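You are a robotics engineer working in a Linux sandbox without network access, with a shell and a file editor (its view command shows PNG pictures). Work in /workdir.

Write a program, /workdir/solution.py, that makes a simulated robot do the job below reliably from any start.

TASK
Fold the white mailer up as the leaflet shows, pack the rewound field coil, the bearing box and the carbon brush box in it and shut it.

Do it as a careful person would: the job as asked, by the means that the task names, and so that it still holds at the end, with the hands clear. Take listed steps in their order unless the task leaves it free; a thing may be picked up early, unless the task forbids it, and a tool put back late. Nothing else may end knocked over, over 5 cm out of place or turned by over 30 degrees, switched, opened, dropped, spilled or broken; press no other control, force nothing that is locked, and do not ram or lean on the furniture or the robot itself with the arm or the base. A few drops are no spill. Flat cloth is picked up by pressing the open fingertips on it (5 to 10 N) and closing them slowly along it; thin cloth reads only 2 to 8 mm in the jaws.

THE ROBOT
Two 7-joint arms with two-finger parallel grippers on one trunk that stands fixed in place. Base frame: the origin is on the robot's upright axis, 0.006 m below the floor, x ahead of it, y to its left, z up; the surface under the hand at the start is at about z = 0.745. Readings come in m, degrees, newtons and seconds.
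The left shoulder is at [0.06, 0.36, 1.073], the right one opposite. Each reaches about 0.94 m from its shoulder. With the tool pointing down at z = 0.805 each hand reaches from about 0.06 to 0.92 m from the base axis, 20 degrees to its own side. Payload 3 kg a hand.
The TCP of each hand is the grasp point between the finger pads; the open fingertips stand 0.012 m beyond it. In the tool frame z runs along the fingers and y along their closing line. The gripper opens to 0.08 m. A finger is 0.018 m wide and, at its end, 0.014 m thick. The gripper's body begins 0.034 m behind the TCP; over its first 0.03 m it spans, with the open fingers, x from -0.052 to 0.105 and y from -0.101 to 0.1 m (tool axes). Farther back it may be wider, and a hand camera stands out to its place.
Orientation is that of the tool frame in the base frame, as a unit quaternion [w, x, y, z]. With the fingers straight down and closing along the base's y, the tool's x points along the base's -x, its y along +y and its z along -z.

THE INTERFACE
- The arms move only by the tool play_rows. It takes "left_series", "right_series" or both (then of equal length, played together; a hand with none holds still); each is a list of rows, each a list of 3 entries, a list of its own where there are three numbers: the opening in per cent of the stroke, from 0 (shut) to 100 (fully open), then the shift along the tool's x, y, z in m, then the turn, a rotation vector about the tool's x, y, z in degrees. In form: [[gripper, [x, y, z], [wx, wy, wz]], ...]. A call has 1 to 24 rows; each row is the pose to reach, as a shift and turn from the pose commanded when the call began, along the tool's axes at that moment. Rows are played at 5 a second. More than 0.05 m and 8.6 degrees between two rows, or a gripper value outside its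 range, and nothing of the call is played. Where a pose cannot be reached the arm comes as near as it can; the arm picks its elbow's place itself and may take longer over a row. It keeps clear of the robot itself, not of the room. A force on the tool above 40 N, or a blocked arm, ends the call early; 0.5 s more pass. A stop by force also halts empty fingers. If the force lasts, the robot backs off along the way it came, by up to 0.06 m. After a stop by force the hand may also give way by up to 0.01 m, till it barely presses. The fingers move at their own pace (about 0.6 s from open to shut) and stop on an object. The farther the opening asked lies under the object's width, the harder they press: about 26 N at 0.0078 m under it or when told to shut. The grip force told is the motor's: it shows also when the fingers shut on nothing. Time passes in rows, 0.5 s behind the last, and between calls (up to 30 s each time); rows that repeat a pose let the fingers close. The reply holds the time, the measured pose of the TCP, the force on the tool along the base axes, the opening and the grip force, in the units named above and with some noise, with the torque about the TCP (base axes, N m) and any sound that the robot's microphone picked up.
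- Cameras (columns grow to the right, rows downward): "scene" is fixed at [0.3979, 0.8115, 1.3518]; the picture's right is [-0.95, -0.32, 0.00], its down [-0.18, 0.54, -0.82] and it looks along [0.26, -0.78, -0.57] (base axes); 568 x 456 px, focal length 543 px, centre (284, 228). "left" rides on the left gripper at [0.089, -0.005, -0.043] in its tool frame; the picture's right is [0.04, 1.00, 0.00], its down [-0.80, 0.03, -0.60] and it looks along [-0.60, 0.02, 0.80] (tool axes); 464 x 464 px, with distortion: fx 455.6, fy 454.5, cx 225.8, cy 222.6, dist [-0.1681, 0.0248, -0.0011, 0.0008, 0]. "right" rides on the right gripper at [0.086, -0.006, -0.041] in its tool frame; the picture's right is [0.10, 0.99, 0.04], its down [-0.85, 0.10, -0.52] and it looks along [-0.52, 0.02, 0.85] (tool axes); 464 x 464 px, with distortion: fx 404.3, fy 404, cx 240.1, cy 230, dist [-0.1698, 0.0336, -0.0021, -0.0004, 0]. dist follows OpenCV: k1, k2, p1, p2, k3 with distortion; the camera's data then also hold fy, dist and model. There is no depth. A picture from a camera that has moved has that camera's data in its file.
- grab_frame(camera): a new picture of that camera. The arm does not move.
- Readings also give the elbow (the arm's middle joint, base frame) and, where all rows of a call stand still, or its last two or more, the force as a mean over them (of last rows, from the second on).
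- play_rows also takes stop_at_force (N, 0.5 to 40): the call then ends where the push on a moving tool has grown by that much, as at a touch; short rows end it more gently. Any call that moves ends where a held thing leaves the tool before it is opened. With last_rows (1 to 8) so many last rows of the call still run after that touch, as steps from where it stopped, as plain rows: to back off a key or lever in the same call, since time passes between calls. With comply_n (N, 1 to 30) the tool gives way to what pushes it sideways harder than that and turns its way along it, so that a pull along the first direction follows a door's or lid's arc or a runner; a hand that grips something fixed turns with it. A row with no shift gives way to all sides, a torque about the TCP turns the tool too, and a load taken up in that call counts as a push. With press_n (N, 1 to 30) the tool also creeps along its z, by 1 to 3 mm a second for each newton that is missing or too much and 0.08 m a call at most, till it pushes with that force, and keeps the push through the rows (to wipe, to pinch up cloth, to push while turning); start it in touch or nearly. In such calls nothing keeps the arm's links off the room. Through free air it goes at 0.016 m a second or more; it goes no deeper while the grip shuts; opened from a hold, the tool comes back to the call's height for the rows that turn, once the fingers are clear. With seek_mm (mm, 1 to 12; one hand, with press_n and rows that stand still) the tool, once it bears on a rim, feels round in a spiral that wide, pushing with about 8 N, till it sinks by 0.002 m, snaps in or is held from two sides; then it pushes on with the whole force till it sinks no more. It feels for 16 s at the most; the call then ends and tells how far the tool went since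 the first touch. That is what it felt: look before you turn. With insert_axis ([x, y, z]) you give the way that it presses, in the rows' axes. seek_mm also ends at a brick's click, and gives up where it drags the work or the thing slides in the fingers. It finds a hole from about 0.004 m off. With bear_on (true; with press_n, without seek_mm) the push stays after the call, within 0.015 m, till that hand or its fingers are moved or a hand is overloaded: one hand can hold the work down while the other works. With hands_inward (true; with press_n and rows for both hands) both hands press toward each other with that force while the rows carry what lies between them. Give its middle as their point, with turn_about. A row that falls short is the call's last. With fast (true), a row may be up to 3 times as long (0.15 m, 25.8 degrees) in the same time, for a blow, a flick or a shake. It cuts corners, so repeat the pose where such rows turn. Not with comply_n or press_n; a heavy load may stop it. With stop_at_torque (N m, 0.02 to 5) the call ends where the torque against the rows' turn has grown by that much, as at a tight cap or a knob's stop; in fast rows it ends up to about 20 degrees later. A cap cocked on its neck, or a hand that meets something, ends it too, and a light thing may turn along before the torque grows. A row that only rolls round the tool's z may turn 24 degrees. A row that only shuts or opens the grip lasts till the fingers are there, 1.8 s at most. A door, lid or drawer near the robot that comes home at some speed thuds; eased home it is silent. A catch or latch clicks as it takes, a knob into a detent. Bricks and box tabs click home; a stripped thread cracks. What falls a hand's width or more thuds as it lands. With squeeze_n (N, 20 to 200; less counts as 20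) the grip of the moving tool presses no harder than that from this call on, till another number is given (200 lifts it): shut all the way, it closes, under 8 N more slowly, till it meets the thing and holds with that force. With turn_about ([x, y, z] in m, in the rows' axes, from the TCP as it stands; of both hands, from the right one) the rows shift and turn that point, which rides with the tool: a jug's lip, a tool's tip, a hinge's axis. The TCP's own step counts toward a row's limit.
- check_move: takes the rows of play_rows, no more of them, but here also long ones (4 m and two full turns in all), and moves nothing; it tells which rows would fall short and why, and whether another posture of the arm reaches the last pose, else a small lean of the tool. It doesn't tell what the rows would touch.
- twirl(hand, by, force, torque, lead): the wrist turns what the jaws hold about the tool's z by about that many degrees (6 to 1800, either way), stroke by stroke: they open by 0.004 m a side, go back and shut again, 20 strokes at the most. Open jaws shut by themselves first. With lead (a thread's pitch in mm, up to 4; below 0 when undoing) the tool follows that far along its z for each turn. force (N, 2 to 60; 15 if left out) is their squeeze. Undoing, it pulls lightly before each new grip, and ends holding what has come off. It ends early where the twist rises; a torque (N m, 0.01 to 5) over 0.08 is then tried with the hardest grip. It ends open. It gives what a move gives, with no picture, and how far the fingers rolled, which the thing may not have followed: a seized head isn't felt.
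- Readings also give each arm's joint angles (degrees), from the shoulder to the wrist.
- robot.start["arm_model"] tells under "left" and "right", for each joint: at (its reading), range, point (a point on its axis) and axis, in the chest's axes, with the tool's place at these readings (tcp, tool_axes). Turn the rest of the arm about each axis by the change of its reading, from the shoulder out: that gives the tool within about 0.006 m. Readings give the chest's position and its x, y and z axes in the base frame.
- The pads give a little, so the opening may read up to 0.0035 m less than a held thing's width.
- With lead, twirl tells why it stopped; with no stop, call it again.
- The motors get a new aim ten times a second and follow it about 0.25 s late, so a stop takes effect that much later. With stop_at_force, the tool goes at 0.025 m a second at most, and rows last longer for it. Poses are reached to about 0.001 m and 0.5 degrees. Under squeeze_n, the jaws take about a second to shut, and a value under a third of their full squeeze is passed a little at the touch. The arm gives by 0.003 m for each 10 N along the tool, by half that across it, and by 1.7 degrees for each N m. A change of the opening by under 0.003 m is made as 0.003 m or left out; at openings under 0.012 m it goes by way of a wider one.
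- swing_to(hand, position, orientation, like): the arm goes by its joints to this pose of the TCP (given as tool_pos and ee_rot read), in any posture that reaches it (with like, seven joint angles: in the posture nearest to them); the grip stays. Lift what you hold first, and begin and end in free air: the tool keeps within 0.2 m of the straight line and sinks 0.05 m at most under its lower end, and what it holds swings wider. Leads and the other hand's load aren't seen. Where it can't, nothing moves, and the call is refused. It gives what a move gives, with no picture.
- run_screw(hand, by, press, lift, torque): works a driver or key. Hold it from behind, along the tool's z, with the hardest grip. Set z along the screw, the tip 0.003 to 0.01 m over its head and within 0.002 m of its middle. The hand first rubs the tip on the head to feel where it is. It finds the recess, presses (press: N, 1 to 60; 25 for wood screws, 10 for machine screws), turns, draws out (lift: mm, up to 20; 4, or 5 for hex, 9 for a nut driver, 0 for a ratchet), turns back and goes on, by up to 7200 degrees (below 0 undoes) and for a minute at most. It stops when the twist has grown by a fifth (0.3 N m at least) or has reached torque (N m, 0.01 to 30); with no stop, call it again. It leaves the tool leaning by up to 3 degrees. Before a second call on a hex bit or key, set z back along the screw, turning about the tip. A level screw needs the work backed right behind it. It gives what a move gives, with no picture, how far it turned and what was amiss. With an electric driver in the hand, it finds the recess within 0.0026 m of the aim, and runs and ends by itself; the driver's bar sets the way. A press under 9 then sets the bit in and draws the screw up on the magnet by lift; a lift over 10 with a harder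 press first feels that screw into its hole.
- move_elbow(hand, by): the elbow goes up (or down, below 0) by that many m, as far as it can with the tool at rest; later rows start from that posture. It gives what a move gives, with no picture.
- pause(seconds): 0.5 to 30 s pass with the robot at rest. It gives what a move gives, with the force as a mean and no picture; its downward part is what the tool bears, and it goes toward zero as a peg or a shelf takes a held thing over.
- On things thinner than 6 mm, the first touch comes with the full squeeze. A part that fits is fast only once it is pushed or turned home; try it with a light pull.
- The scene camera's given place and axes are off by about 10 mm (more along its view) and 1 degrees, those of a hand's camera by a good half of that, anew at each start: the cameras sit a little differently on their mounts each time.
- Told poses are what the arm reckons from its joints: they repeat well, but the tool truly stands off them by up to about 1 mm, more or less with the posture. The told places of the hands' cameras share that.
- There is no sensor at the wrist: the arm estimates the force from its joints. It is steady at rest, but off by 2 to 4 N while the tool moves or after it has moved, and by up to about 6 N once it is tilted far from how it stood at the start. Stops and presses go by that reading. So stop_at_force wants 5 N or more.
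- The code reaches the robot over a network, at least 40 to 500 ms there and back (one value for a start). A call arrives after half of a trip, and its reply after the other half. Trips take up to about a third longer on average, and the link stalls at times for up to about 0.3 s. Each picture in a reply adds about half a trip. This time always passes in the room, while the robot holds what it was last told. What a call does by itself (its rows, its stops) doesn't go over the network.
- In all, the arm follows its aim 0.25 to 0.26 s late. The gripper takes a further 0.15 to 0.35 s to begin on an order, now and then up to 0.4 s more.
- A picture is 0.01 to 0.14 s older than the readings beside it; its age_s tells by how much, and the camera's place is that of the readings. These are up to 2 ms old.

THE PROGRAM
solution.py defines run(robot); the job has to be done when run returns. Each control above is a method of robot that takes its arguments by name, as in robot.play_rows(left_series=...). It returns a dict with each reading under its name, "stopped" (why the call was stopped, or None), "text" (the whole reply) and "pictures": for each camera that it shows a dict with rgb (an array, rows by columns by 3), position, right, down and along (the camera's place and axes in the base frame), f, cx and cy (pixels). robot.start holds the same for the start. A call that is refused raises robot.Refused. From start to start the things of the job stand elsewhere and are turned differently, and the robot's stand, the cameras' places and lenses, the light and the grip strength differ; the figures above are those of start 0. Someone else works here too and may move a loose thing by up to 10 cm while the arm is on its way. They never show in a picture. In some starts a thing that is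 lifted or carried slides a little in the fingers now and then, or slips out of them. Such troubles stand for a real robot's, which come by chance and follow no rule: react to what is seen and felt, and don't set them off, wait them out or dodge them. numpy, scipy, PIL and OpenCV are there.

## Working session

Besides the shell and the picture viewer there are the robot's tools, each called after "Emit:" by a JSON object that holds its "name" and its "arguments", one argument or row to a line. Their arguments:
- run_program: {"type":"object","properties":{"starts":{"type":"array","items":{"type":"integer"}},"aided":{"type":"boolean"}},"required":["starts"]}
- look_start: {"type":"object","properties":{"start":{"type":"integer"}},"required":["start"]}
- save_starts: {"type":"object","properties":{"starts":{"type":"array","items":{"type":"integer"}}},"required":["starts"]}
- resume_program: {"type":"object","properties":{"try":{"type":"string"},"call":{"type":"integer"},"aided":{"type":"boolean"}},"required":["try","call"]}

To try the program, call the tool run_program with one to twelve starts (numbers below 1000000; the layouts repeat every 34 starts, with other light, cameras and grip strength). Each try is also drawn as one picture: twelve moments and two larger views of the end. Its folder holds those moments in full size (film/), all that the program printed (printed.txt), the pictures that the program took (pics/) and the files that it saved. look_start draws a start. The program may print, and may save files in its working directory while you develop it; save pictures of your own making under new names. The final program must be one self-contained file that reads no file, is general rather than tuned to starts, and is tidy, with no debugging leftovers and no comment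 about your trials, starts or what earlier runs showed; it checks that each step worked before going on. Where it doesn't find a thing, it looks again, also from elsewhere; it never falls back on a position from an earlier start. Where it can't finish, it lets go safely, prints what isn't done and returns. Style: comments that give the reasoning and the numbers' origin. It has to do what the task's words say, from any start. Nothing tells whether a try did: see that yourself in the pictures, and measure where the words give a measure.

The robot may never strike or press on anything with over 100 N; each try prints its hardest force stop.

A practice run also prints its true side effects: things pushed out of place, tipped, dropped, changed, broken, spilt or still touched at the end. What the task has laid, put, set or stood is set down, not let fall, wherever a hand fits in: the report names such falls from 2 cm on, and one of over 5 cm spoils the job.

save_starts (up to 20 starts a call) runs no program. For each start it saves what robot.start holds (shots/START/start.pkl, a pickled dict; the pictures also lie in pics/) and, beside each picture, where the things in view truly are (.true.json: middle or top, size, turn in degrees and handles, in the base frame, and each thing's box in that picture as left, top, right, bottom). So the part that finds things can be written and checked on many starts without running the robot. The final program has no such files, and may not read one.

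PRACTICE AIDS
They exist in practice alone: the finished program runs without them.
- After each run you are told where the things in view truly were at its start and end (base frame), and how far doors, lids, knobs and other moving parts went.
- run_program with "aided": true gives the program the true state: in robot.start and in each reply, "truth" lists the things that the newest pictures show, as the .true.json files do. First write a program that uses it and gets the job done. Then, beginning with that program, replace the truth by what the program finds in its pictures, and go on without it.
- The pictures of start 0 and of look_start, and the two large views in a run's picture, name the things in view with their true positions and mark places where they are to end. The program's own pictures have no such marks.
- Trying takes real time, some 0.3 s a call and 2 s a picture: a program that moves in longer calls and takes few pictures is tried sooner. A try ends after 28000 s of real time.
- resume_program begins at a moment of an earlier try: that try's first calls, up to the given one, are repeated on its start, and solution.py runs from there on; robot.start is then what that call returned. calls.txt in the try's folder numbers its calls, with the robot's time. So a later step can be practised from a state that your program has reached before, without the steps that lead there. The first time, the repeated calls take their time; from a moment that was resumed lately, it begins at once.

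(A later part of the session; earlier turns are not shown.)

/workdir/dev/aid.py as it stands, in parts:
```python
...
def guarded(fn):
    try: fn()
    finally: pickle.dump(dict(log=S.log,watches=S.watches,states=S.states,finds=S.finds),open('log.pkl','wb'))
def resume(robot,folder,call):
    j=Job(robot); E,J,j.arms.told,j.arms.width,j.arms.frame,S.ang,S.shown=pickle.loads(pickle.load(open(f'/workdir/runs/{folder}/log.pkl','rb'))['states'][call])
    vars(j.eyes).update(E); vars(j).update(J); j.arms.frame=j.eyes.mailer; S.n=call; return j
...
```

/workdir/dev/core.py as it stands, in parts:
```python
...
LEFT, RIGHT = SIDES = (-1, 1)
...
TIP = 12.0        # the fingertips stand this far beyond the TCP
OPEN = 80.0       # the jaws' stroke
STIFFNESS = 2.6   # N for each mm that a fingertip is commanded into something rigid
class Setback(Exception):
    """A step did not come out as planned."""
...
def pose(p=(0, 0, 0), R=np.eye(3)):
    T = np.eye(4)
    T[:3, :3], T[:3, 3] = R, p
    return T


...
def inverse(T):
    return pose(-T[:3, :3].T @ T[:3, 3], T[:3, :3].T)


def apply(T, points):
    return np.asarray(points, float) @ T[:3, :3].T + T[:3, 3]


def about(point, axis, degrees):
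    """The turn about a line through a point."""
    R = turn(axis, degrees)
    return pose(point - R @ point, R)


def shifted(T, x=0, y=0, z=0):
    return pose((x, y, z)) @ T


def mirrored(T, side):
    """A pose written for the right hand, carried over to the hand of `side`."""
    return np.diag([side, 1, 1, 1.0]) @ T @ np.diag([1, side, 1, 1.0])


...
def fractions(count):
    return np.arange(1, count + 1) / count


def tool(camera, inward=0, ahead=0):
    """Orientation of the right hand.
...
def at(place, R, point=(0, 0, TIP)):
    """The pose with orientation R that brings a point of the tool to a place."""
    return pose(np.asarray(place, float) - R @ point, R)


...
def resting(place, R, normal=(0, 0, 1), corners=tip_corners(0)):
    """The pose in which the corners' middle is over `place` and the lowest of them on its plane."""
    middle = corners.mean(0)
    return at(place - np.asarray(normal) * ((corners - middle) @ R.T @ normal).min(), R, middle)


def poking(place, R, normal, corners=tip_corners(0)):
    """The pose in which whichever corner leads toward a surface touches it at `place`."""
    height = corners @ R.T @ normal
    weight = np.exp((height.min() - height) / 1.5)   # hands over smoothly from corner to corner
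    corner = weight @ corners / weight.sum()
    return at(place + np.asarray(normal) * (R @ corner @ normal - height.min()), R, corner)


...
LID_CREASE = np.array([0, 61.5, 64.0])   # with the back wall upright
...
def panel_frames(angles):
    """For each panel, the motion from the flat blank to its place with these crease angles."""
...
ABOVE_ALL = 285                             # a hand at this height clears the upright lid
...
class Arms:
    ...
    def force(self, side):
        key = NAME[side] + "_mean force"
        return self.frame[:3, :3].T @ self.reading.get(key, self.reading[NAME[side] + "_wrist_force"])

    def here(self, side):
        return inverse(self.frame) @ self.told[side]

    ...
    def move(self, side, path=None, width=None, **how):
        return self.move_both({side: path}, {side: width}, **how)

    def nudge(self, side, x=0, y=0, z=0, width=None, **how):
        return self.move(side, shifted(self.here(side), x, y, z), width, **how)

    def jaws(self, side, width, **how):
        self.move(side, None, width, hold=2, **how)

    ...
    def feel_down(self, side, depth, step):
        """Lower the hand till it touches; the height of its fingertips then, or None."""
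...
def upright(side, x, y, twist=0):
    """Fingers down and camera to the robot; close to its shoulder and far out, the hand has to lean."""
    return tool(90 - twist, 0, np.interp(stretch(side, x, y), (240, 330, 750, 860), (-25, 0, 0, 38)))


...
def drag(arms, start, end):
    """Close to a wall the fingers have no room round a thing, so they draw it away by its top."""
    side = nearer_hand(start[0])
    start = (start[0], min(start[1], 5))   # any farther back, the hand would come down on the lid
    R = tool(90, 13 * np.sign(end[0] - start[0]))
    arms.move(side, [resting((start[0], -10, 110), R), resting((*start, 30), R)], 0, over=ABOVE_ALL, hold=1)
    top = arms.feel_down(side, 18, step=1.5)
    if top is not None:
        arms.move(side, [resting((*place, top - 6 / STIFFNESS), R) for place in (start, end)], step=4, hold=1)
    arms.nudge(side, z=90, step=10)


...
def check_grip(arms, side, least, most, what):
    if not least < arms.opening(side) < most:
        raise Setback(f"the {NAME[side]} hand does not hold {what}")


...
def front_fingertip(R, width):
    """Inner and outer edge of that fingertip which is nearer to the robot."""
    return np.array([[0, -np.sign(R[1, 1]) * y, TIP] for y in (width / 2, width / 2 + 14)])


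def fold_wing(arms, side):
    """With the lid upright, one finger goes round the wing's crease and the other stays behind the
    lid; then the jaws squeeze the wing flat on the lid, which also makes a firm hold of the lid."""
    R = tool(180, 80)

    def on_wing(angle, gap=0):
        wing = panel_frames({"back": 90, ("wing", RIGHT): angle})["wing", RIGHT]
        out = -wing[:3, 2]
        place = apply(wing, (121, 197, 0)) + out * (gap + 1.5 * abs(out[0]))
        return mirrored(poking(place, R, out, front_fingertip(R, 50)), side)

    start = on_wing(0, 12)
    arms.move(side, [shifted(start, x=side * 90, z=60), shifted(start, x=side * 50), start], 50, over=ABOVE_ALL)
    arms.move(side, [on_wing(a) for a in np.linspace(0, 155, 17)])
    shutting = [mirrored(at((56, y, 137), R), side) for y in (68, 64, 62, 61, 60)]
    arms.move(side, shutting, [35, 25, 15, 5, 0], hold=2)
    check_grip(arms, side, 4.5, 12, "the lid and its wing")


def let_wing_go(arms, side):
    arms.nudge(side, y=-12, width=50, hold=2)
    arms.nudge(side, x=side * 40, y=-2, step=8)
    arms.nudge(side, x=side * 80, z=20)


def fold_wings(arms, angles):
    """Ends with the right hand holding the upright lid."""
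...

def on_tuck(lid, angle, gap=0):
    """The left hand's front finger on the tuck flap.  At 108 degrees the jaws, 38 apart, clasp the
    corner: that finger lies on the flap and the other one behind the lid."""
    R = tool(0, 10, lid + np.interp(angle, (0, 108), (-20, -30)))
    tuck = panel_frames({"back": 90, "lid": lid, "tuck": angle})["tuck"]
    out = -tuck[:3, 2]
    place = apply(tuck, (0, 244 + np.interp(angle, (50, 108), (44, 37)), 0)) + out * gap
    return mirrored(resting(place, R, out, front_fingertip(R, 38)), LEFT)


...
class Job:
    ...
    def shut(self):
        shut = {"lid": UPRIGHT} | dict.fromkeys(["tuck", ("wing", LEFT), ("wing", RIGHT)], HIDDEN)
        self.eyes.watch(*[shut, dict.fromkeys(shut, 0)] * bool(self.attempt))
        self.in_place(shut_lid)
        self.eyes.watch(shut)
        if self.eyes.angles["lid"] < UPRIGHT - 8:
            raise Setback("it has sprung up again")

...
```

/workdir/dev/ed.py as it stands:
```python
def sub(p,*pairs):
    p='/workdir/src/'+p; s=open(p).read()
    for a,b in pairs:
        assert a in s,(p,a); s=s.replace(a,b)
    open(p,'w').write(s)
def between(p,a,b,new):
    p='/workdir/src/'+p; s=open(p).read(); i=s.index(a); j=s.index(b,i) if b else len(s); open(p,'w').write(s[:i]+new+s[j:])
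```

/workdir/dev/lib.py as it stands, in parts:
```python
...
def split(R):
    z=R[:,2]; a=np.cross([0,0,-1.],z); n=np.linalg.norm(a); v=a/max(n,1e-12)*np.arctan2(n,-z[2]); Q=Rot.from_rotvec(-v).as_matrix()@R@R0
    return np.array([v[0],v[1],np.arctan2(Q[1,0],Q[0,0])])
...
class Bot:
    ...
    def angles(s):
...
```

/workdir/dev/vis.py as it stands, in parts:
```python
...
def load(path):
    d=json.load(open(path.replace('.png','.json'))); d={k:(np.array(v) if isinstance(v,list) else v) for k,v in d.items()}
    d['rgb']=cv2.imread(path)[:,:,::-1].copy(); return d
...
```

```bash
cd /workdir && python3 - <<'E'
import sys; sys.path.insert(0,'dev')
from ed import *
sub('4_move.py',('''[resting((start[0], -10, 110), R), resting((*start, 30), R)], 0, over=ABOVE_ALL, hold=1)
    top = arms.feel_down(side, 18, step=1.5)
    if top is not None:
        arms.move(side, [resting((*place, top - 6 / STIFFNESS), R) for place in (start, end)], step=4, hold=1)
''','''[resting((start[0], -10, 110), R), resting((*start, 70), R)], 0, over=ABOVE_ALL, hold=1)
    top = arms.feel_down(side, 58, step=2)   # it may lean on the wall
    if top is not None:
        arms.move(side, [resting((*place, top - 6 / STIFFNESS), R) for place in (start, end)], step=4, hold=1)
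'''))
between('5_fold.py','def fold_wing(','def let_wing_go(','''def fold_wing(arms, side, angle=0, lid=0):
    """From `angle` on, one finger goes round the wing's crease and the other stays behind the lid;
    then the jaws squeeze the wing flat on the lid, which also makes a firm hold of the lid."""
    R = tool(180, 80)
    # On a half shut lid the fingers work nearer to the flap, to stay above the side wall.
    with_lid = about(LID_CREASE, "x", lid) @ pose((0, 0, lid / 3))

    def on_wing(angle, gap=0):
        wing = panel_frames({"back": 90, ("wing", RIGHT): angle})["wing", RIGHT]
        out = -wing[:3, 2]
        place = apply(wing, (121, 197, 0)) + out * (gap + 1.5 * abs(out[0]))
        return with_lid @ mirrored(poking(place, R, out, front_fingertip(R, 50)), side)

    start = on_wing(angle, 12)
    arms.move(side, [shifted(start, x=side * 90, z=60), shifted(start, x=side * 50), start], 50, over=ABOVE_ALL)
    arms.move(side, [on_wing(a) for a in np.linspace(angle, 155, 17)])
    shutting = [with_lid @ mirrored(at((56, y, 137), R), side) for y in (68, 64, 62, 61, 60)]
    arms.move(side, shutting, [35, 25, 15, 5, 0], hold=2)
    check_grip(arms, side, 4.5, 12, "the lid and its wing")


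''')
between('5_fold.py','def on_tuck(',None,'''def raise_lid(arms, lid):
    """If the lid has sprung up again, half shut, the right hand takes it back to upright."""
    on_wall = mirrored(poking((96, 0, 66.5), tool(180, 75), (0, 0, 1)), LEFT)
    arms.move(LEFT, [shifted(on_wall, x=-60, z=40), shifted(on_wall, z=8)], OPEN, over=ABOVE_ALL)
    arms.move(LEFT, shifted(on_wall, z=-9), step=3)
    fold_wing(arms, RIGHT, 85, lid)
    arms.move(RIGHT, [about(LID_CREASE, "x", -lid * t) @ arms.here(RIGHT) for t in fractions(12)], hold=4)
    arms.nudge(LEFT, x=-10, z=30)
    arms.nudge(LEFT, x=-80)


def on_tuck(lid, angle, gap=0):
    """The left hand's front finger on the tuck flap.  At 108 degrees the jaws, 38 apart, clasp the
    corner: that finger lies on the flap and the other one behind the lid."""
    R = tool(0, 10, lid + np.interp(angle, (0, 108), (-20, -30)))
    tuck = panel_frames({"back": 90, "lid": lid, "tuck": angle})["tuck"]
    out = -tuck[:3, 2]
    place = apply(tuck, (0, 244 + np.interp(angle, (50, 108), (44, 37)), 0)) + out * gap
    return mirrored(resting(place, R, out, front_fingertip(R, 38)), LEFT)


def on_lid(angle, ahead=10, width=60):
    place = apply(panel_frames({"back": 90, "lid": angle})["lid"], (0, 217, -1.5))
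    return mirrored(at(place, tool(0, 10, ahead), (0, -width / 2, TIP)), LEFT)


def tuck_in(arms):
    """Bend the flap, take the lid over from the right hand and swing it down.  The flap's tip passes
    inside the front wall from 104 degrees on; closing the jaws on the corner by 5 mm gives about 113."""
    arms.jaws(LEFT, 38)
    arms.move(LEFT, on_tuck(0, 0, 15), over=265)
    arms.move(LEFT, [on_tuck(0, a) for a in np.linspace(0, 108, 16)], step=8)
    arms.jaws(LEFT, 33)
    let_wing_go(arms, RIGHT)
    arms.move(LEFT, [on_tuck(a, 108) for a in range(0, 73, 4)])
    # Now the flap is 16 mm in.  The front finger makes way and the other one stays on the lid.
    arms.move(LEFT, [on_lid(72, 30, 46), on_lid(73, 20), on_lid(74, 15)], 60)


def shut_lid(arms, angles):
    """Fold both wings and the tuck flap in and press the lid home; a second try goes on from where it is."""
    if angles["lid"] > 66:
        arms.move(LEFT, shifted(on_lid(66), z=15), 60, over=ABOVE_ALL)
    else:
        if angles["lid"] < 15 and angles["tuck"] < 25:
            fold_wings(arms, angles)
        else:
            raise_lid(arms, angles["lid"])
        tuck_in(arms)
    arms.move(LEFT, [on_lid(a) for a in (78, 82, 86, 89, 92)], step=3, hold=2)
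    blocked = arms.force(LEFT)[2] > 18   # a lid that is home stops the finger with 6 N at most
    arms.nudge(LEFT, z=60)
    if blocked:
        raise Setback("something keeps the lid from going home")


''')
E
cat > solution.py <<F
import sys; sys.path.insert(0,'/workdir/dev')
import core, aid
def run(robot):
    j=aid.resume(robot,'072_start11',346)
    def go():
        j.attempt=1; j.shut()
    aid.guarded(go)
F
./build
```

```text
(no output)
```

Emit:
{"name": "resume_program", "arguments": {
  "try": "072_start11",
  "call": 346,
  "aided": true
}}

```text
start 11: the program crashed; ended at 920 s after 23 calls; force stops 1, the hardest at 41 N; side effects: mb box lid is still touched; mb box flap is still touched; picture: runs/083_start11/film.png
truly, at the start (base frame, m): white mailer middle [0.613, -0.105, 0.751], turned -169.0 degrees; rewound field coil middle [0.479, -0.269, 0.758], turned -55.0 degrees; white mailer inside top [0.613, -0.109, 0.752], turned -169.0 degrees; bearing box middle [0.788, 0.255, 0.758], turned 60.0 degrees; carbon brush box middle [0.547, -0.383, 0.758], turned 7.0 degrees; white mailer right lid wing middle [0.539, -0.308, 0.751], turned to 0.0 degrees (shut 90.0, open 0.0); white mailer tuck flap middle [0.664, -0.373, 0.751], turned to 0.0 degrees (shut 90.0, open 0.0); white mailer lid middle [0.647, -0.287, 0.751], turned to 0.0 degrees (shut 90.0, open 0.0); white mailer right front ear middle [0.475, -0.038, 0.751], turned to -0.0 degrees (shut 90.0, open 0.0); white mailer right back ear middle [0.51, -0.219, 0.751], turned to -0.0 degrees (shut 90.0, open 0.0); white mailer back wall middle [0.63, -0.197, 0.751], turned to -0.1 degrees (shut 90.0, open 0.0); white mailer left lid wing middle [0.756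, -0.267, 0.751], turned to -0.0 degrees (shut 90.0, open 0.0); white mailer right wall top middle [0.451, -0.136, 0.751], turned to -0.0 degrees (shut 90.0, open 0.0); white mailer right inner wall middle [0.417, -0.143, 0.751], turned to -0.0 degrees (shut 90.0, open 0.0); white mailer right outer wall middle [0.485, -0.13, 0.751], turned to -0.0 degrees (shut 90.0, open 0.0); white mailer front wall middle [0.595, -0.014, 0.751], turned to -0.0 degrees (shut 90.0, open 0.0)
truly, at the end (base frame, m): white mailer middle [0.544, 0.007, 0.751], turned -86.0 degrees; rewound field coil middle [0.539, -0.043, 0.761], turned 4.0 degrees; bearing box middle [0.537, 0.057, 0.761], turned 94.0 degrees; carbon brush box middle [0.534, 0.006, 0.761], turned 4.0 degrees; white mailer tuck flap middle [0.487, 0.002, 0.836], turned to 96.3 degrees (shut 90.0, open 0.0); white mailer lid middle [0.55, 0.007, 0.839], turned to 64.4 degrees (shut 90.0, open 0.0); white mailer front wall middle [0.483, 0.002, 0.782], turned to 91.0 degrees (shut 90.0, open 0.0); white mailer left lid wing middle [0.533, 0.092, 0.818], turned to 93.3 degrees (shut 90.0, open 0.0); white mailer right lid wing middle [0.546, -0.075, 0.818], turned to 103.3 degrees (shut 90.0, open 0.0); white mailer left wall top middle [0.537, 0.101, 0.814], turned to 90.0 degrees (shut 90.0, open 0.0); white mailer right wall top middle [0.552, -0.088, 0.814], turned to 89.9 degrees (shut 90.0, open 0.0); white mailer left outer wall middle [0.536, 0.105, 0.782], turned to 89.6 degrees (shut 90.0, open 0.0); white mailer right outer wall middle [0.552, -0.092, 0.782], turned to 89.6 degrees (shut 90.0, open 0.0); white mailer back wall middle [0.605, 0.011, 0.782], turned to 91.2 degrees (shut 90.0, open 0.0);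 mailer leaflet middle [0.997, -0.087, 0.882], turned -90.0 degrees
truly, parts that move: white mailer right lid wing turns from 90 (shut) to 0 (open) degrees: 0 at the start, 0 to 172 on the way, 103.3 at the end; white mailer tuck flap turns from 90 (shut) to 0 (open) degrees: 0 at the start, 0 to 109.7 on the way, 96.3 at the end; white mailer lid turns from 90 (shut) to 0 (open) degrees: 0 at the start, 0 to 64.4 on the way, 64.4 at the end; white mailer right front ear turns from 90 (shut) to 0 (open) degrees: -0 at the start, -0 to -0 on the way, -0 at the end; white mailer right back ear turns from 90 (shut) to 0 (open) degrees: -0 at the start, -0 to -0 on the way, -0 at the end; white mailer back wall turns from 90 (shut) to 0 (open) degrees: -0.1 at the start, -0.1 to 91.2 on the way, 91.2 at the end; white mailer left lid wing turns from 90 (shut) to 0 (open) degrees: -0 at the start, -0 to 93.4 on the way, 93.3 at the end; white mailer right wall top turns from 90 (shut) to 0 (open) degrees: -0 at the start, -0 to 90 on the way, 89.9 at the end
Traceback (most recent call last):
  File "solution.py", line 7, in run
    aid.guarded(go)
    ~~~~~~~~~~~^^^^
  File "/workdir/dev/aid.py", line 87, in guarded
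    try: fn()
         ~~^^
  File "solution.py", line 6, in go
    j.attempt=1; j.shut()
                 ~~~~~~^^
  File "/workdir/dev/core.py", line 1412, in shut
    self.in_place(shut_lid)
    ~~~~~~~~~~~~~^^^^^^^^^^
  File "/workdir/dev/core.py", line 1375, in in_place
    action(arms, eyes.angles, *arguments)
    ~~~~~~^^^^^^^^^^^^^^^^^^^^^^^^^^^^^^^
  File "/workdir/dev/core.py", line 1249, in shut_lid
    tuck_in(arms)
    ~~~~~~~^^^^^^
  File "/workdir/dev/core.py", line 1235, in tuck_in
    arms.move(LEFT, [on_tuck(a, 108) for a in range(0, 73, 4)])
    ~~~~~~~~~^^^^^^^^^^^^^^^^^^^^^^^^^^^^^^^^^^^^^^^^^^^^^^^^^^
  File "/workdir/dev/core.py", line 255, in move
    return self.move_both({side: path}, {side: width}, **how)
           ~~~~~~~~~~~~~~^^^^^^^^^^^^^^^^^^^^^^^^^^^^^^^^^^^^
  File "/workdir/dev/core.py", line 286, in move_both
    return self.play({side: r + r[-1:] * hold for side, r in rows.items()}, options)
           ~~~~~~~~~^^^^^^^^^^^^^^^^^^^^^^^^^^^^^^^^^^^^^^^^^^^^^^^^^^^^^^^^^^^^^^^^
  File "/workdir/dev/aid.py", line 41, in play
    try: return _play(a,rows,options)
                ~~~~~^^^^^^^^^^^^^^^^
  File "/workdir/dev/core.py", line 325, in play
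    raise Setback(stop)
core.Setback: stopped in row 19 (left hand): the force on the tool passed its limit at 41 N (the readings are from after the stop); the commanded pose is now the measured one
```

```bash
cd /workdir && ./lf 1 0 | cut -c1-200
```

```text
/workdir/runs/083_start11/
== 349 watch q0.55 3s moved 0,0,0d err 1.5,2.8,-0.5/-0.4 T=90(61) lw=90 rw=90(103)
351 raise_lid:4 L[-94,0,82 F1,1,2 g79.6] 
352 raise_lid:5 L[-94,1,72 F-5,-1,19 g79.6] 
354 fold_wing:72 R[106,10,133 F-4,2,0 g50.0] 
355 fold_wing:73 R[57,14,137 F-3,1,-1 g50.0] rw=139 L=29
356 fold_wing:75 R[56,7,131 F-4,4,1 g7.2/8N] rw=172 L=38
357 raise_lid:7 R[56,59,151 F-3,1,3 g7.4/9N] L=1
358 raise_lid:8 L[-103,-1,96 F1,0,0 g79.6] 
359 raise_lid:9 L[-183,-1,96 F-1,-1,1 g79.6] 
360 tuck_in:30 L[-183,-1,96 F-1,-1,1 g37.6] 
362 tuck_in:31 L[-1,110,218 F1,0,1 g37.6] box 2,3,0/0,0,-1 
363 tuck_in:32 L[0,48,168 F0,1,6 g38.0] T=104
364 tuck_in:33 L[0,49,167 F0,3,3 g33.3/4N] box 2,3,0/0,0,0 T=109
   ! 365 {'stopped': 'stopped in row 3 (left hand): the held thing left the tool; the commanded pose is now the measured one'}
366 let_wing_go:80 R[57,48,149 F-3,1,-1 g50.4] box 1,2,0/0,0,-2 rw=137 L=5
367 let_wing_go:81 L[0,47,167 F-2,-2,4 g32.4/2N] R[96,46,150 F-5,2,0 g50.3] rw=104
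368 let_wing_go:82 R[176,46,169 F-5,2,0 g50.3] 
   ! 369 {'stopped': 'stopped in row 19 (left hand): the force on the tool passed its limit at 41 N (the readings are from after the stop); the commanded pose is now the measured one'}
369 tuck_in:35 L[0,-38,99 F1,-2,1 g33.7] box 3,9,0/0,0,-2 L=64 T=97
```

```bash
cd /workdir && cat > dev/flap.py <<'E'
import sys,pickle,glob; sys.path.insert(0,'/workdir/dev')
from core import *
for d in sys.argv[1:]:
    L=pickle.load(open(d+'/log.pkl','rb'))['log']; o=d.split('/')[-1]
    for r in L:
        if r['ang'].get('tuck',0)>99 and r['w'][-1]<40:
            D=inverse(r['frame'])@r['box']; a=r['ang']
            o+=f" | w{r['w'][-1]:.0f} T{a['tuck']:.0f} L{a['lid']:.0f} B{a['back']:.0f} y{D[1,3]:.0f}"
    print(o)
E
python3 dev/flap.py runs/08[0-3]* runs/078*
```

```text
080_start12 | w38 T106 L1 B90 y1 | w33 T111 L1 B90 y0 | w32 T113 L-0 B90 y-4 | w32 T114 L-0 B90 y-4 | w32 T114 L0 B90 y-4 | w32 T110 L73 B90 y2
080_start13 | w38 T105 L0 B90 y0 | w35 T110 L0 B90 y-0 | w33 T115 L1 B90 y-4 | w33 T115 L1 B90 y-4 | w33 T115 L1 B90 y-4 | w33 T112 L72 B90 y1
080_start16 | w38 T104 L2 B90 y1 | w34 T108 L2 B90 y1 | w34 T109 L1 B90 y-1 | w34 T109 L1 B90 y-1 | w34 T109 L1 B90 y-1 | w34 T105 L73 B90 y4
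080_start18 | w38 T103 L1 B90 y2 | w34 T109 L1 B90 y2 | w33 T111 L0 B90 y-0 | w33 T110 L1 B90 y-0 | w33 T111 L1 B90 y-0 | w33 T110 L73 B90 y2
080_start19 | w38 T104 L1 B90 y2 | w35 T108 L1 B90 y1 | w35 T109 L1 B90 y0 | w35 T109 L1 B90 y0 | w35 T109 L1 B90 y0 | w34 T109 L73 B91 y4
081_start12 | w38 T105 L1 B90 y0 | w33 T111 L1 B90 y0 | w32 T114 L-0 B90 y-3 | w32 T114 L0 B90 y-3 | w32 T114 L0 B90 y-3 | w32 T106 L74 B90 y4
082_start12
083_start11 | w38 T104 L3 B89 y3 | w33 T109 L4 B89 y3 | w32 T108 L5 B89 y2 | w32 T110 L6 B89 y2 | w32 T110 L6 B89 y2
078_start6 | w38 T106 L0 B90 y1 | w32 T112 L0 B90 y-1 | w31 T115 L-0 B90 y-5 | w31 T115 L-0 B90 y-5 | w31 T115 L0 B90 y-5 | w32 T111 L73 B90 y2
```

```bash
cd /workdir && python3 - <<'E'
import sys; sys.path.insert(0,'dev')
from ed import *
sub('5_fold.py',('''    arms.move(LEFT, [on_tuck(a, 108) for a in range(0, 73, 4)])
''','''    arms.move(LEFT, [on_tuck(a, 108) for a in range(0, 25, 4)], 29)
    arms.move(LEFT, [on_tuck(a, 108) for a in range(28, 53, 4)], 29)
    arms.move(LEFT, [on_tuck(a, 108) for a in range(56, 73, 4)], 29)
'''))
E
./build
```

```text
(no output)
```

Emit:
{"name": "resume_program", "arguments": {
  "try": "072_start11",
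  "call": 346,
  "aided": true
}}

```text
start 11: the program ran to its end; ended at 941 s after 33 calls; force stops 0; side effects: none; picture: runs/084_start11/film.png
truly, at the start (base frame, m): white mailer middle [0.613, -0.105, 0.751], turned -169.0 degrees; rewound field coil middle [0.479, -0.269, 0.758], turned -55.0 degrees; white mailer inside top [0.613, -0.109, 0.752], turned -169.0 degrees; bearing box middle [0.788, 0.255, 0.758], turned 60.0 degrees; carbon brush box middle [0.547, -0.383, 0.758], turned 7.0 degrees; white mailer right lid wing middle [0.539, -0.308, 0.751], turned to 0.0 degrees (shut 90.0, open 0.0); white mailer tuck flap middle [0.664, -0.373, 0.751], turned to 0.0 degrees (shut 90.0, open 0.0); white mailer lid middle [0.647, -0.287, 0.751], turned to 0.0 degrees (shut 90.0, open 0.0); white mailer right front ear middle [0.475, -0.038, 0.751], turned to -0.0 degrees (shut 90.0, open 0.0); white mailer right back ear middle [0.51, -0.219, 0.751], turned to -0.0 degrees (shut 90.0, open 0.0); white mailer back wall middle [0.63, -0.197, 0.751], turned to -0.1 degrees (shut 90.0, open 0.0); white mailer left lid wing middle [0.756, -0.267, 0.751], turned to -0.0 degrees (shut 90.0, open 0.0); white mailer right wall top middle [0.451, -0.136, 0.751], turned to -0.0 degrees (shut 90.0, open 0.0); white mailer right inner wall middle [0.417, -0.143, 0.751], turned to -0.0 degrees (shut 90.0, open 0.0); white mailer right outer wall middle [0.485, -0.13, 0.751], turned to -0.0 degrees (shut 90.0, open 0.0); white mailer front wall middle [0.595, -0.014, 0.751], turned to -0.0 degrees (shut 90.0, open 0.0)
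truly, at the end (base frame, m): white mailer right wall top middle [0.55, -0.088, 0.814], turned to 90.0 degrees (shut 90.0, open 0.0); white mailer left wall top middle [0.532, 0.102, 0.814], turned to 90.1 degrees (shut 90.0, open 0.0); white mailer right lid wing middle [0.549, -0.074, 0.789], turned to 103.3 degrees (shut 90.0, open 0.0); white mailer left lid wing middle [0.533, 0.092, 0.788], turned to 93.3 degrees (shut 90.0, open 0.0); white mailer right outer wall middle [0.55, -0.091, 0.782], turned to 89.6 degrees (shut 90.0, open 0.0); white mailer left outer wall middle [0.532, 0.105, 0.782], turned to 89.6 degrees (shut 90.0, open 0.0); white mailer right inner wall middle [0.55, -0.084, 0.783], turned to 89.4 degrees (shut 90.0, open 0.0); white mailer left inner wall middle [0.532, 0.098, 0.783], turned to 89.3 degrees (shut 90.0, open 0.0); white mailer lid middle [0.542, 0.007, 0.811], turned to 91.1 degrees (shut 90.0, open 0.0); white mailer front wall middle [0.48, 0.001, 0.782], turned to 89.3 degrees (shut 90.0, open 0.0); white mailer tuck flap middle [0.483, 0.001, 0.781], turned to 88.5 degrees (shut 90.0, open 0.0); white mailer back wall middle [0.602, 0.013, 0.782], turned to 91.1 degrees (shut 90.0, open 0.0)
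truly, parts that move: white mailer right lid wing turns from 90 (shut) to 0 (open) degrees: 0 at the start, 0 to 172 on the way, 103.3 at the end; white mailer tuck flap turns from 90 (shut) to 0 (open) degrees: 0 at the start, 0 to 112.1 on the way, 88.5 at the end; white mailer lid turns from 90 (shut) to 0 (open) degrees: 0 at the start, 0 to 91.1 on the way, 91.1 at the end; white mailer right front ear turns from 90 (shut) to 0 (open) degrees: -0 at the start, -0 to -0 on the way, -0 at the end; white mailer right back ear turns from 90 (shut) to 0 (open) degrees: -0 at the start, -0 to -0 on the way, -0 at the end; white mailer back wall turns from 90 (shut) to 0 (open) degrees: -0.1 at the start, -0.1 to 91.2 on the way, 91.1 at the end; white mailer left lid wing turns from 90 (shut) to 0 (open) degrees: -0 at the start, -0 to 93.4 on the way, 93.3 at the end; white mailer right wall top turns from 90 (shut) to 0 (open) degrees: -0 at the start, -0 to 90 on the way, 90 at the end
```

```bash
cd /workdir && ./lf 1 362 | cut -c1-200; python3 dev/flap.py runs/084*
```

```text
/workdir/runs/084_start11/
362 tuck_in:31 L[0,111,218 F-1,0,0 g37.6] 
363 tuck_in:32 L[0,49,168 F0,0,6 g37.8] T=104
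364 tuck_in:33 L[0,49,167 F1,1,5 g33.3/4N] T=109
   ! 365 {'stopped': 'stopped in row 3 (left hand): the held thing left the tool; the commanded pose is now the measured one'}
366 let_wing_go:80 R[56,48,149 F-4,1,0 g50.5] box 1,2,0/0,0,-1 rw=137 L=5
367 let_wing_go:81 R[96,46,149 F-5,2,1 g50.3] rw=104
368 let_wing_go:82 R[176,46,170 F-5,1,0 g50.3] 
369 tuck_in:35 L[0,7,151 F3,-2,4 g30.0/4N] L=29 T=112
370 tuck_in:36 L[0,-27,116 F-1,0,4 g29.8/4N] box 1,4,0/0,0,-2 L=55
371 tuck_in:37 L[0,-40,82 F1,-2,3 g29.9/4N] box 1,7,0/0,0,-1 L=74 T=103
372 tuck_in:39 L[0,-56,85 F2,2,1 g59.8] T=101
373 shut_lid:52 L[0,-60,58 F1,0,2 g59.8] L=91 T=88
374 shut_lid:54 L[0,-61,117 F1,0,-1 g59.8] 
   ~ 379 left 81,-26,-55,137,-20,58,-24 > 39,-16,-16,138,0,55,-40 -0.3,-0.1,-0.6
== 379 watch q0.90 1s moved 0,7,-1d err 1.4,-0.2,-0.5/-0.2 L=91 rw=90(103)
084_start11 | w38 T104 L3 B89 y3 | w33 T109 L4 B89 y3 | w33 T108 L5 B89 y2 | w33 T110 L5 B89 y2 | w33 T110 L6 B89 y2 | w30 T112 L29 B90 y2 | w30 T110 L55 B91 y4 | w30 T103 L74 B91 y7
```

```bash
cd /workdir && python3 - <<'E'
import sys; sys.path.insert(0,'dev')
from ed import *
between('5_fold.py','def raise_lid(','def on_tuck(','''def lean_on_wall(arms, side, over=None):
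    """Hold the box by the top of a side wall, with the hand nearly level and out of the lid's way."""
    on_wall = mirrored(poking((97, 0, 66.5), tool(180, 75), (0, 0, 1)), side)
    arms.move(side, [shifted(on_wall, x=side * 60, z=40), shifted(on_wall, z=8)], 50, over=over)
    arms.move(side, shifted(on_wall, z=-8), step=3)


def leave_wall(arms, side):
    arms.move(side, [shifted(arms.here(side), x=side * x, z=30) for x in (10, 90)])


def raise_lid(arms, lid):
    """If the lid has sprung up again, half shut, the right hand takes it back to upright."""
    lean_on_wall(arms, LEFT, ABOVE_ALL)
    fold_wing(arms, RIGHT, 85, lid)
    arms.move(RIGHT, [about(LID_CREASE, "x", -lid * t) @ arms.here(RIGHT) for t in fractions(12)], hold=4)
    leave_wall(arms, LEFT)


''')
between('5_fold.py','''    arms.move(LEFT, [on_tuck(a, 108) for a in range(0, 25, 4)], 29)''','def shut_lid(','''    # The flap's spring would push the box away and the corner out of the jaws.  So the box is held,
    # and the arc closes in on it by 3 mm, which is more than the cameras may have been off.
    lean_on_wall(arms, RIGHT)
    arms.move(LEFT, [shifted(on_tuck(a, 108), y=min(a / 15, 3)) for a in range(0, 61, 4)])
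    arms.move(LEFT, [shifted(on_tuck(a, 108), y=min(a / 15, 3)) for a in range(64, 73, 4)])
    # Now the flap is 16 mm in.  The front finger makes way and the other one stays on the lid.
    arms.move(LEFT, [on_lid(72, 30, 46), on_lid(73, 20), on_lid(74, 15)], 60)
    leave_wall(arms, RIGHT)


''')
E
./build
```

```text
(no output)
```

Emit:
{"name": "resume_program", "arguments": {
  "try": "072_start11",
  "call": 346,
  "aided": true
}}

```text
start 11: the program ran to its end; ended at 947 s after 35 calls; force stops 0; side effects: none; picture: runs/085_start11/film.png
truly, at the start (base frame, m): white mailer middle [0.613, -0.105, 0.751], turned -169.0 degrees; rewound field coil middle [0.479, -0.269, 0.758], turned -55.0 degrees; white mailer inside top [0.613, -0.109, 0.752], turned -169.0 degrees; bearing box middle [0.788, 0.255, 0.758], turned 60.0 degrees; carbon brush box middle [0.547, -0.383, 0.758], turned 7.0 degrees; white mailer right lid wing middle [0.539, -0.308, 0.751], turned to 0.0 degrees (shut 90.0, open 0.0); white mailer tuck flap middle [0.664, -0.373, 0.751], turned to 0.0 degrees (shut 90.0, open 0.0); white mailer lid middle [0.647, -0.287, 0.751], turned to 0.0 degrees (shut 90.0, open 0.0); white mailer right front ear middle [0.475, -0.038, 0.751], turned to -0.0 degrees (shut 90.0, open 0.0); white mailer right back ear middle [0.51, -0.219, 0.751], turned to -0.0 degrees (shut 90.0, open 0.0); white mailer back wall middle [0.63, -0.197, 0.751], turned to -0.1 degrees (shut 90.0, open 0.0); white mailer left lid wing middle [0.756, -0.267, 0.751], turned to -0.0 degrees (shut 90.0, open 0.0); white mailer right wall top middle [0.451, -0.136, 0.751], turned to -0.0 degrees (shut 90.0, open 0.0); white mailer right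 inner wall middle [0.417, -0.143, 0.751], turned to -0.0 degrees (shut 90.0, open 0.0); white mailer right outer wall middle [0.485, -0.13, 0.751], turned to -0.0 degrees (shut 90.0, open 0.0); white mailer front wall middle [0.595, -0.014, 0.751], turned to -0.0 degrees (shut 90.0, open 0.0)
truly, at the end (base frame, m): white mailer right wall top middle [0.547, -0.088, 0.814], turned to 90.0 degrees (shut 90.0, open 0.0); white mailer left wall top middle [0.528, 0.101, 0.814], turned to 90.1 degrees (shut 90.0, open 0.0); white mailer left lid wing middle [0.529, 0.092, 0.788], turned to 93.3 degrees (shut 90.0, open 0.0); white mailer right lid wing middle [0.546, -0.075, 0.789], turned to 103.3 degrees (shut 90.0, open 0.0); white mailer right outer wall middle [0.547, -0.091, 0.782], turned to 89.6 degrees (shut 90.0, open 0.0); white mailer left outer wall middle [0.527, 0.105, 0.782], turned to 89.6 degrees (shut 90.0, open 0.0); white mailer right inner wall middle [0.547, -0.084, 0.783], turned to 89.3 degrees (shut 90.0, open 0.0); white mailer left inner wall middle [0.528, 0.098, 0.783], turned to 89.3 degrees (shut 90.0, open 0.0); white mailer lid middle [0.538, 0.007, 0.811], turned to 91.2 degrees (shut 90.0, open 0.0); white mailer front wall middle [0.476, 0.0, 0.782], turned to 89.4 degrees (shut 90.0, open 0.0); white mailer tuck flap middle [0.479, 0.001, 0.781], turned to 88.3 degrees (shut 90.0, open 0.0); white mailer back wall middle [0.598, 0.013, 0.782], turned to 91.0 degrees (shut 90.0, open 0.0)
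truly, parts that move: white mailer right lid wing turns from 90 (shut) to 0 (open) degrees: 0 at the start, 0 to 172 on the way, 103.3 at the end; white mailer tuck flap turns from 90 (shut) to 0 (open) degrees: 0 at the start, 0 to 110.3 on the way, 88.3 at the end; white mailer lid turns from 90 (shut) to 0 (open) degrees: 0 at the start, 0 to 91.2 on the way, 91.2 at the end; white mailer right front ear turns from 90 (shut) to 0 (open) degrees: -0 at the start, -0 to -0 on the way, -0 at the end; white mailer right back ear turns from 90 (shut) to 0 (open) degrees: -0 at the start, -0 to -0 on the way, -0 at the end; white mailer back wall turns from 90 (shut) to 0 (open) degrees: -0.1 at the start, -0.1 to 91.2 on the way, 91 at the end; white mailer left lid wing turns from 90 (shut) to 0 (open) degrees: -0 at the start, -0 to 93.4 on the way, 93.3 at the end; white mailer right wall top turns from 90 (shut) to 0 (open) degrees: -0 at the start, -0 to 90 on the way, 90 at the end
```

```bash
cd /workdir && ./lf 1 364 | cut -c1-200; python3 dev/flap.py runs/085*; ./res 081_start12 306 15 15
```

```text
/workdir/runs/085_start11/
364 tuck_in:41 L[-1,49,167 F0,4,6 g33.3/2N] R[56,59,150 F-4,-5,2 g7.9/8N] box 2,3,0/0,0,0 T=109
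365 let_wing_go:80 L[-1,48,167 F-1,-2,5 g33.8/3N] R[56,48,150 F-2,4,-1 g49.5] box 1,3,0/0,0,-1 rw=136 L=5
366 let_wing_go:81 R[96,46,150 F-5,1,-1 g49.6] rw=104
367 let_wing_go:82 R[176,46,170 F-5,3,-2 g49.6] 
368 lean_on_wall:4 R[95,0,83 F-3,1,0 g49.6] 
369 lean_on_wall:5 R[94,1,74 F-3,1,15 g49.6] 
   ! 370 {'stopped': 'stopped in row 13 (left hand): the held thing left the tool; the commanded pose is now the measured one'}
371 tuck_in:46 L[0,-32,102 F2,-5,3 g33.1/2N] L=62
372 tuck_in:47 L[0,-38,81 F2,-3,3 g33.3/2N] L=75
373 tuck_in:49 L[0,-56,84 F1,0,1 g60.3] T=101
374 leave_wall:9 R[186,0,97 F-3,2,0 g49.6] 
375 shut_lid:63 L[0,-60,58 F1,-1,2 g60.3] L=91 T=88
376 shut_lid:65 L[0,-60,117 F1,0,0 g60.3] 
   ~ 381 left 80,-26,-54,137,-19,57,-25 > 39,-16,-16,138,0,55,-40 0.1,0.1,-0.5
== 381 watch q0.90 1s moved -1,3,-1d err 1.9,-0.5,-0.5/-0.3 L=91 rw=90(103)
085_start11 | w38 T104 L4 B89 y3 | w33 T109 L4 B89 y3 | w34 T108 L5 B89 y3 | w34 T109 L5 B89 y3 | w34 T109 L5 B89 y3 | w34 T109 L6 B88 y3 | w34 T109 L6 B88 y3 | w33 T110 L62 B90 y3 | w33 T109 L75 B90 y3
```

Emit:
{"name": "resume_program", "arguments": {
  "try": "081_start12",
  "call": 306,
  "aided": true
}}

```text
start 12: the program ran to its end; ended at 718 s after 42 calls; force stops 0; side effects: none; picture: runs/086_start12/film.png
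truly, at the start (base frame, m): white mailer middle [0.532, 0.004, 0.742], turned -114.0 degrees; rewound field coil middle [0.575, -0.302, 0.748], turned 172.0 degrees; white mailer inside top [0.536, 0.003, 0.743], turned -114.0 degrees; bearing box middle [0.649, -0.182, 0.751], turned 135.0 degrees; carbon brush box middle [0.589, 0.324, 0.749], turned 16.0 degrees; white mailer left inner wall middle [0.613, 0.186, 0.742], turned to 0.0 degrees (shut 90.0, open 0.0); white mailer left wall top middle [0.599, 0.155, 0.742], turned to 0.0 degrees (shut 90.0, open 0.0); white mailer right inner wall middle [0.451, -0.177, 0.742], turned to 0.0 degrees (shut 90.0, open 0.0); white mailer right back ear middle [0.566, -0.145, 0.742], turned to 0.0 degrees (shut 90.0, open 0.0); white mailer right wall top middle [0.465, -0.146, 0.742], turned to 0.0 degrees (shut 90.0, open 0.0); white mailer right lid wing middle [0.656, -0.172, 0.742], turned to -0.0 degrees (shut 90.0, open 0.0); white mailer left outer wall middle [0.585, 0.123, 0.742], turned to 0.0 degrees (shut 90.0, open 0.0); white mailer right outer wall middle [0.479, -0.114, 0.742], turned to 0.0 degrees (shut 90.0, open 0.0); white mailer left front ear middle [0.498, 0.154, 0.742], turned to -0.0 degrees (shut 90.0, open 0.0); white mailer left back ear middle [0.666, 0.079, 0.742], turned to 0.0 degrees (shut 90.0, open 0.0); white mailer right front ear middle [0.398, -0.07, 0.742], turned to -0.0 degrees (shut 90.0, open 0.0)
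truly, at the end (base frame, m): white mailer left wall top middle [0.483, 0.101, 0.805], turned to 88.6 degrees (shut 90.0, open 0.0); white mailer right wall top middle [0.487, -0.089, 0.805], turned to 89.9 degrees (shut 90.0, open 0.0); white mailer left lid wing middle [0.484, 0.092, 0.779], turned to 92.4 degrees (shut 90.0, open 0.0); white mailer right lid wing middle [0.487, -0.076, 0.779], turned to 102.8 degrees (shut 90.0, open 0.0); white mailer left outer wall middle [0.483, 0.105, 0.773], turned to 89.6 degrees (shut 90.0, open 0.0); white mailer right outer wall middle [0.487, -0.093, 0.773], turned to 89.6 degrees (shut 90.0, open 0.0); white mailer left inner wall middle [0.484, 0.097, 0.774], turned to 90.8 degrees (shut 90.0, open 0.0); white mailer right inner wall middle [0.487, -0.085, 0.774], turned to 89.5 degrees (shut 90.0, open 0.0); white mailer lid middle [0.485, 0.006, 0.802], turned to 91.0 degrees (shut 90.0, open 0.0); white mailer front wall middle [0.423, 0.005, 0.773], turned to 89.2 degrees (shut 90.0, open 0.0); white mailer tuck flap middle [0.426, 0.005, 0.772], turned to 88.6 degrees (shut 90.0, open 0.0); white mailer back wall middle [0.546, 0.007, 0.773], turned to 91.2 degrees (shut 90.0, open 0.0)
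truly, parts that move: white mailer left inner wall turns from 90 (shut) to 0 (open) degrees: 0 at the start, 0 to 90.8 on the way, 90.8 at the end; white mailer left wall top turns from 90 (shut) to 0 (open) degrees: 0 at the start, 0 to 88.7 on the way, 88.6 at the end; white mailer right inner wall turns from 90 (shut) to 0 (open) degrees: 0 at the start, 0 to 89.5 on the way, 89.5 at the end; white mailer right back ear turns from 90 (shut) to 0 (open) degrees: 0 at the start, 0 to 89.6 on the way, 89.6 at the end; white mailer right wall top turns from 90 (shut) to 0 (open) degrees: 0 at the start, 0 to 90 on the way, 89.9 at the end; white mailer right lid wing turns from 90 (shut) to 0 (open) degrees: -0 at the start, -0 to 172 on the way, 102.8 at the end; white mailer left outer wall turns from 90 (shut) to 0 (open) degrees: 0 at the start, 0 to 89.6 on the way, 89.6 at the end; white mailer right outer wall turns from 90 (shut) to 0 (open) degrees: 0 at the start, 0 to 90 on the way, 89.6 at the end
```

```bash
cd /workdir && ./lf 1 330 | cut -c1-200; python3 dev/flap.py runs/086*
```

```text
/workdir/runs/086_start12/
330 tuck_in:38 L[-30,62,212 F-2,-2,-2 g38.0] 
331 tuck_in:39 L[-1,109,220 F-2,-2,-2 g38.0] box 0,1,0/0,0,-1 
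332 tuck_in:40 L[0,48,169 F-4,0,4 g38.0] box 1,2,0/0,0,1 T=104
333 tuck_in:41 L[-1,49,167 F-2,4,1 g31.7/5N] box 0,1,0/0,0,0 T=113
334 let_wing_go:80 R[57,48,137 F3,3,-3 g50.2] box -1,-2,0/0,0,-2 rw=137
335 let_wing_go:81 L[0,46,167 F-4,-1,3 g34.3/2N] R[96,46,137 F2,1,-3 g50.2] rw=103
336 let_wing_go:82 R[176,46,157 F1,1,-3 g50.2] 
337 lean_on_wall:4 R[95,0,83 F2,2,-2 g50.2] 
338 lean_on_wall:5 R[94,1,73 F3,0,14 g50.2] 
339 tuck_in:46 L[-2,-33,103 F-6,-5,1 g33.7/4N] box -1,-2,0/0,0,-3 L=61
340 tuck_in:47 L[-2,-39,83 F-6,-4,5 g33.0/2N] L=73
341 tuck_in:49 L[0,-57,85 F-2,-3,-3 g60.1] T=101
342 leave_wall:9 R[185,0,98 F3,1,-4 g50.2] 
343 shut_lid:63 L[0,-61,59 F-3,-2,1 g60.1] L=91 T=89
344 shut_lid:65 L[-1,-61,119 F-1,-3,-3 g60.1] 
== 348 watch q0.79 1s moved -2,-4,-3d err 0.5,2.1,0.1/0.1 F=94(89) L=91 T=90 lw=90 rw=90(103)
086_start12 | w38 T104 L1 B90 y2 | w32 T113 L1 B90 y1 | w34 T112 L0 B91 y-2 | w34 T112 L0 B91 y-2 | w34 T112 L1 B91 y-2 | w34 T112 L1 B90 y-2 | w34 T112 L1 B90 y-2 | w34 T115 L61 B90 y-2 | w33 T115 L73 B89 y-2
```

```bash
cd /workdir && python3 - <<'E'
import sys; sys.path.insert(0,'dev')
from ed import *
sub('5_fold.py',('''for a in range(0, 61, 4)])
    arms.move(LEFT, [shifted(on_tuck(a, 108), y=min(a / 15, 3)) for a in range(64, 73, 4)])
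''','''for a in range(0, 73, 4)])
'''))
E
./full
```

```text
(no output)
```

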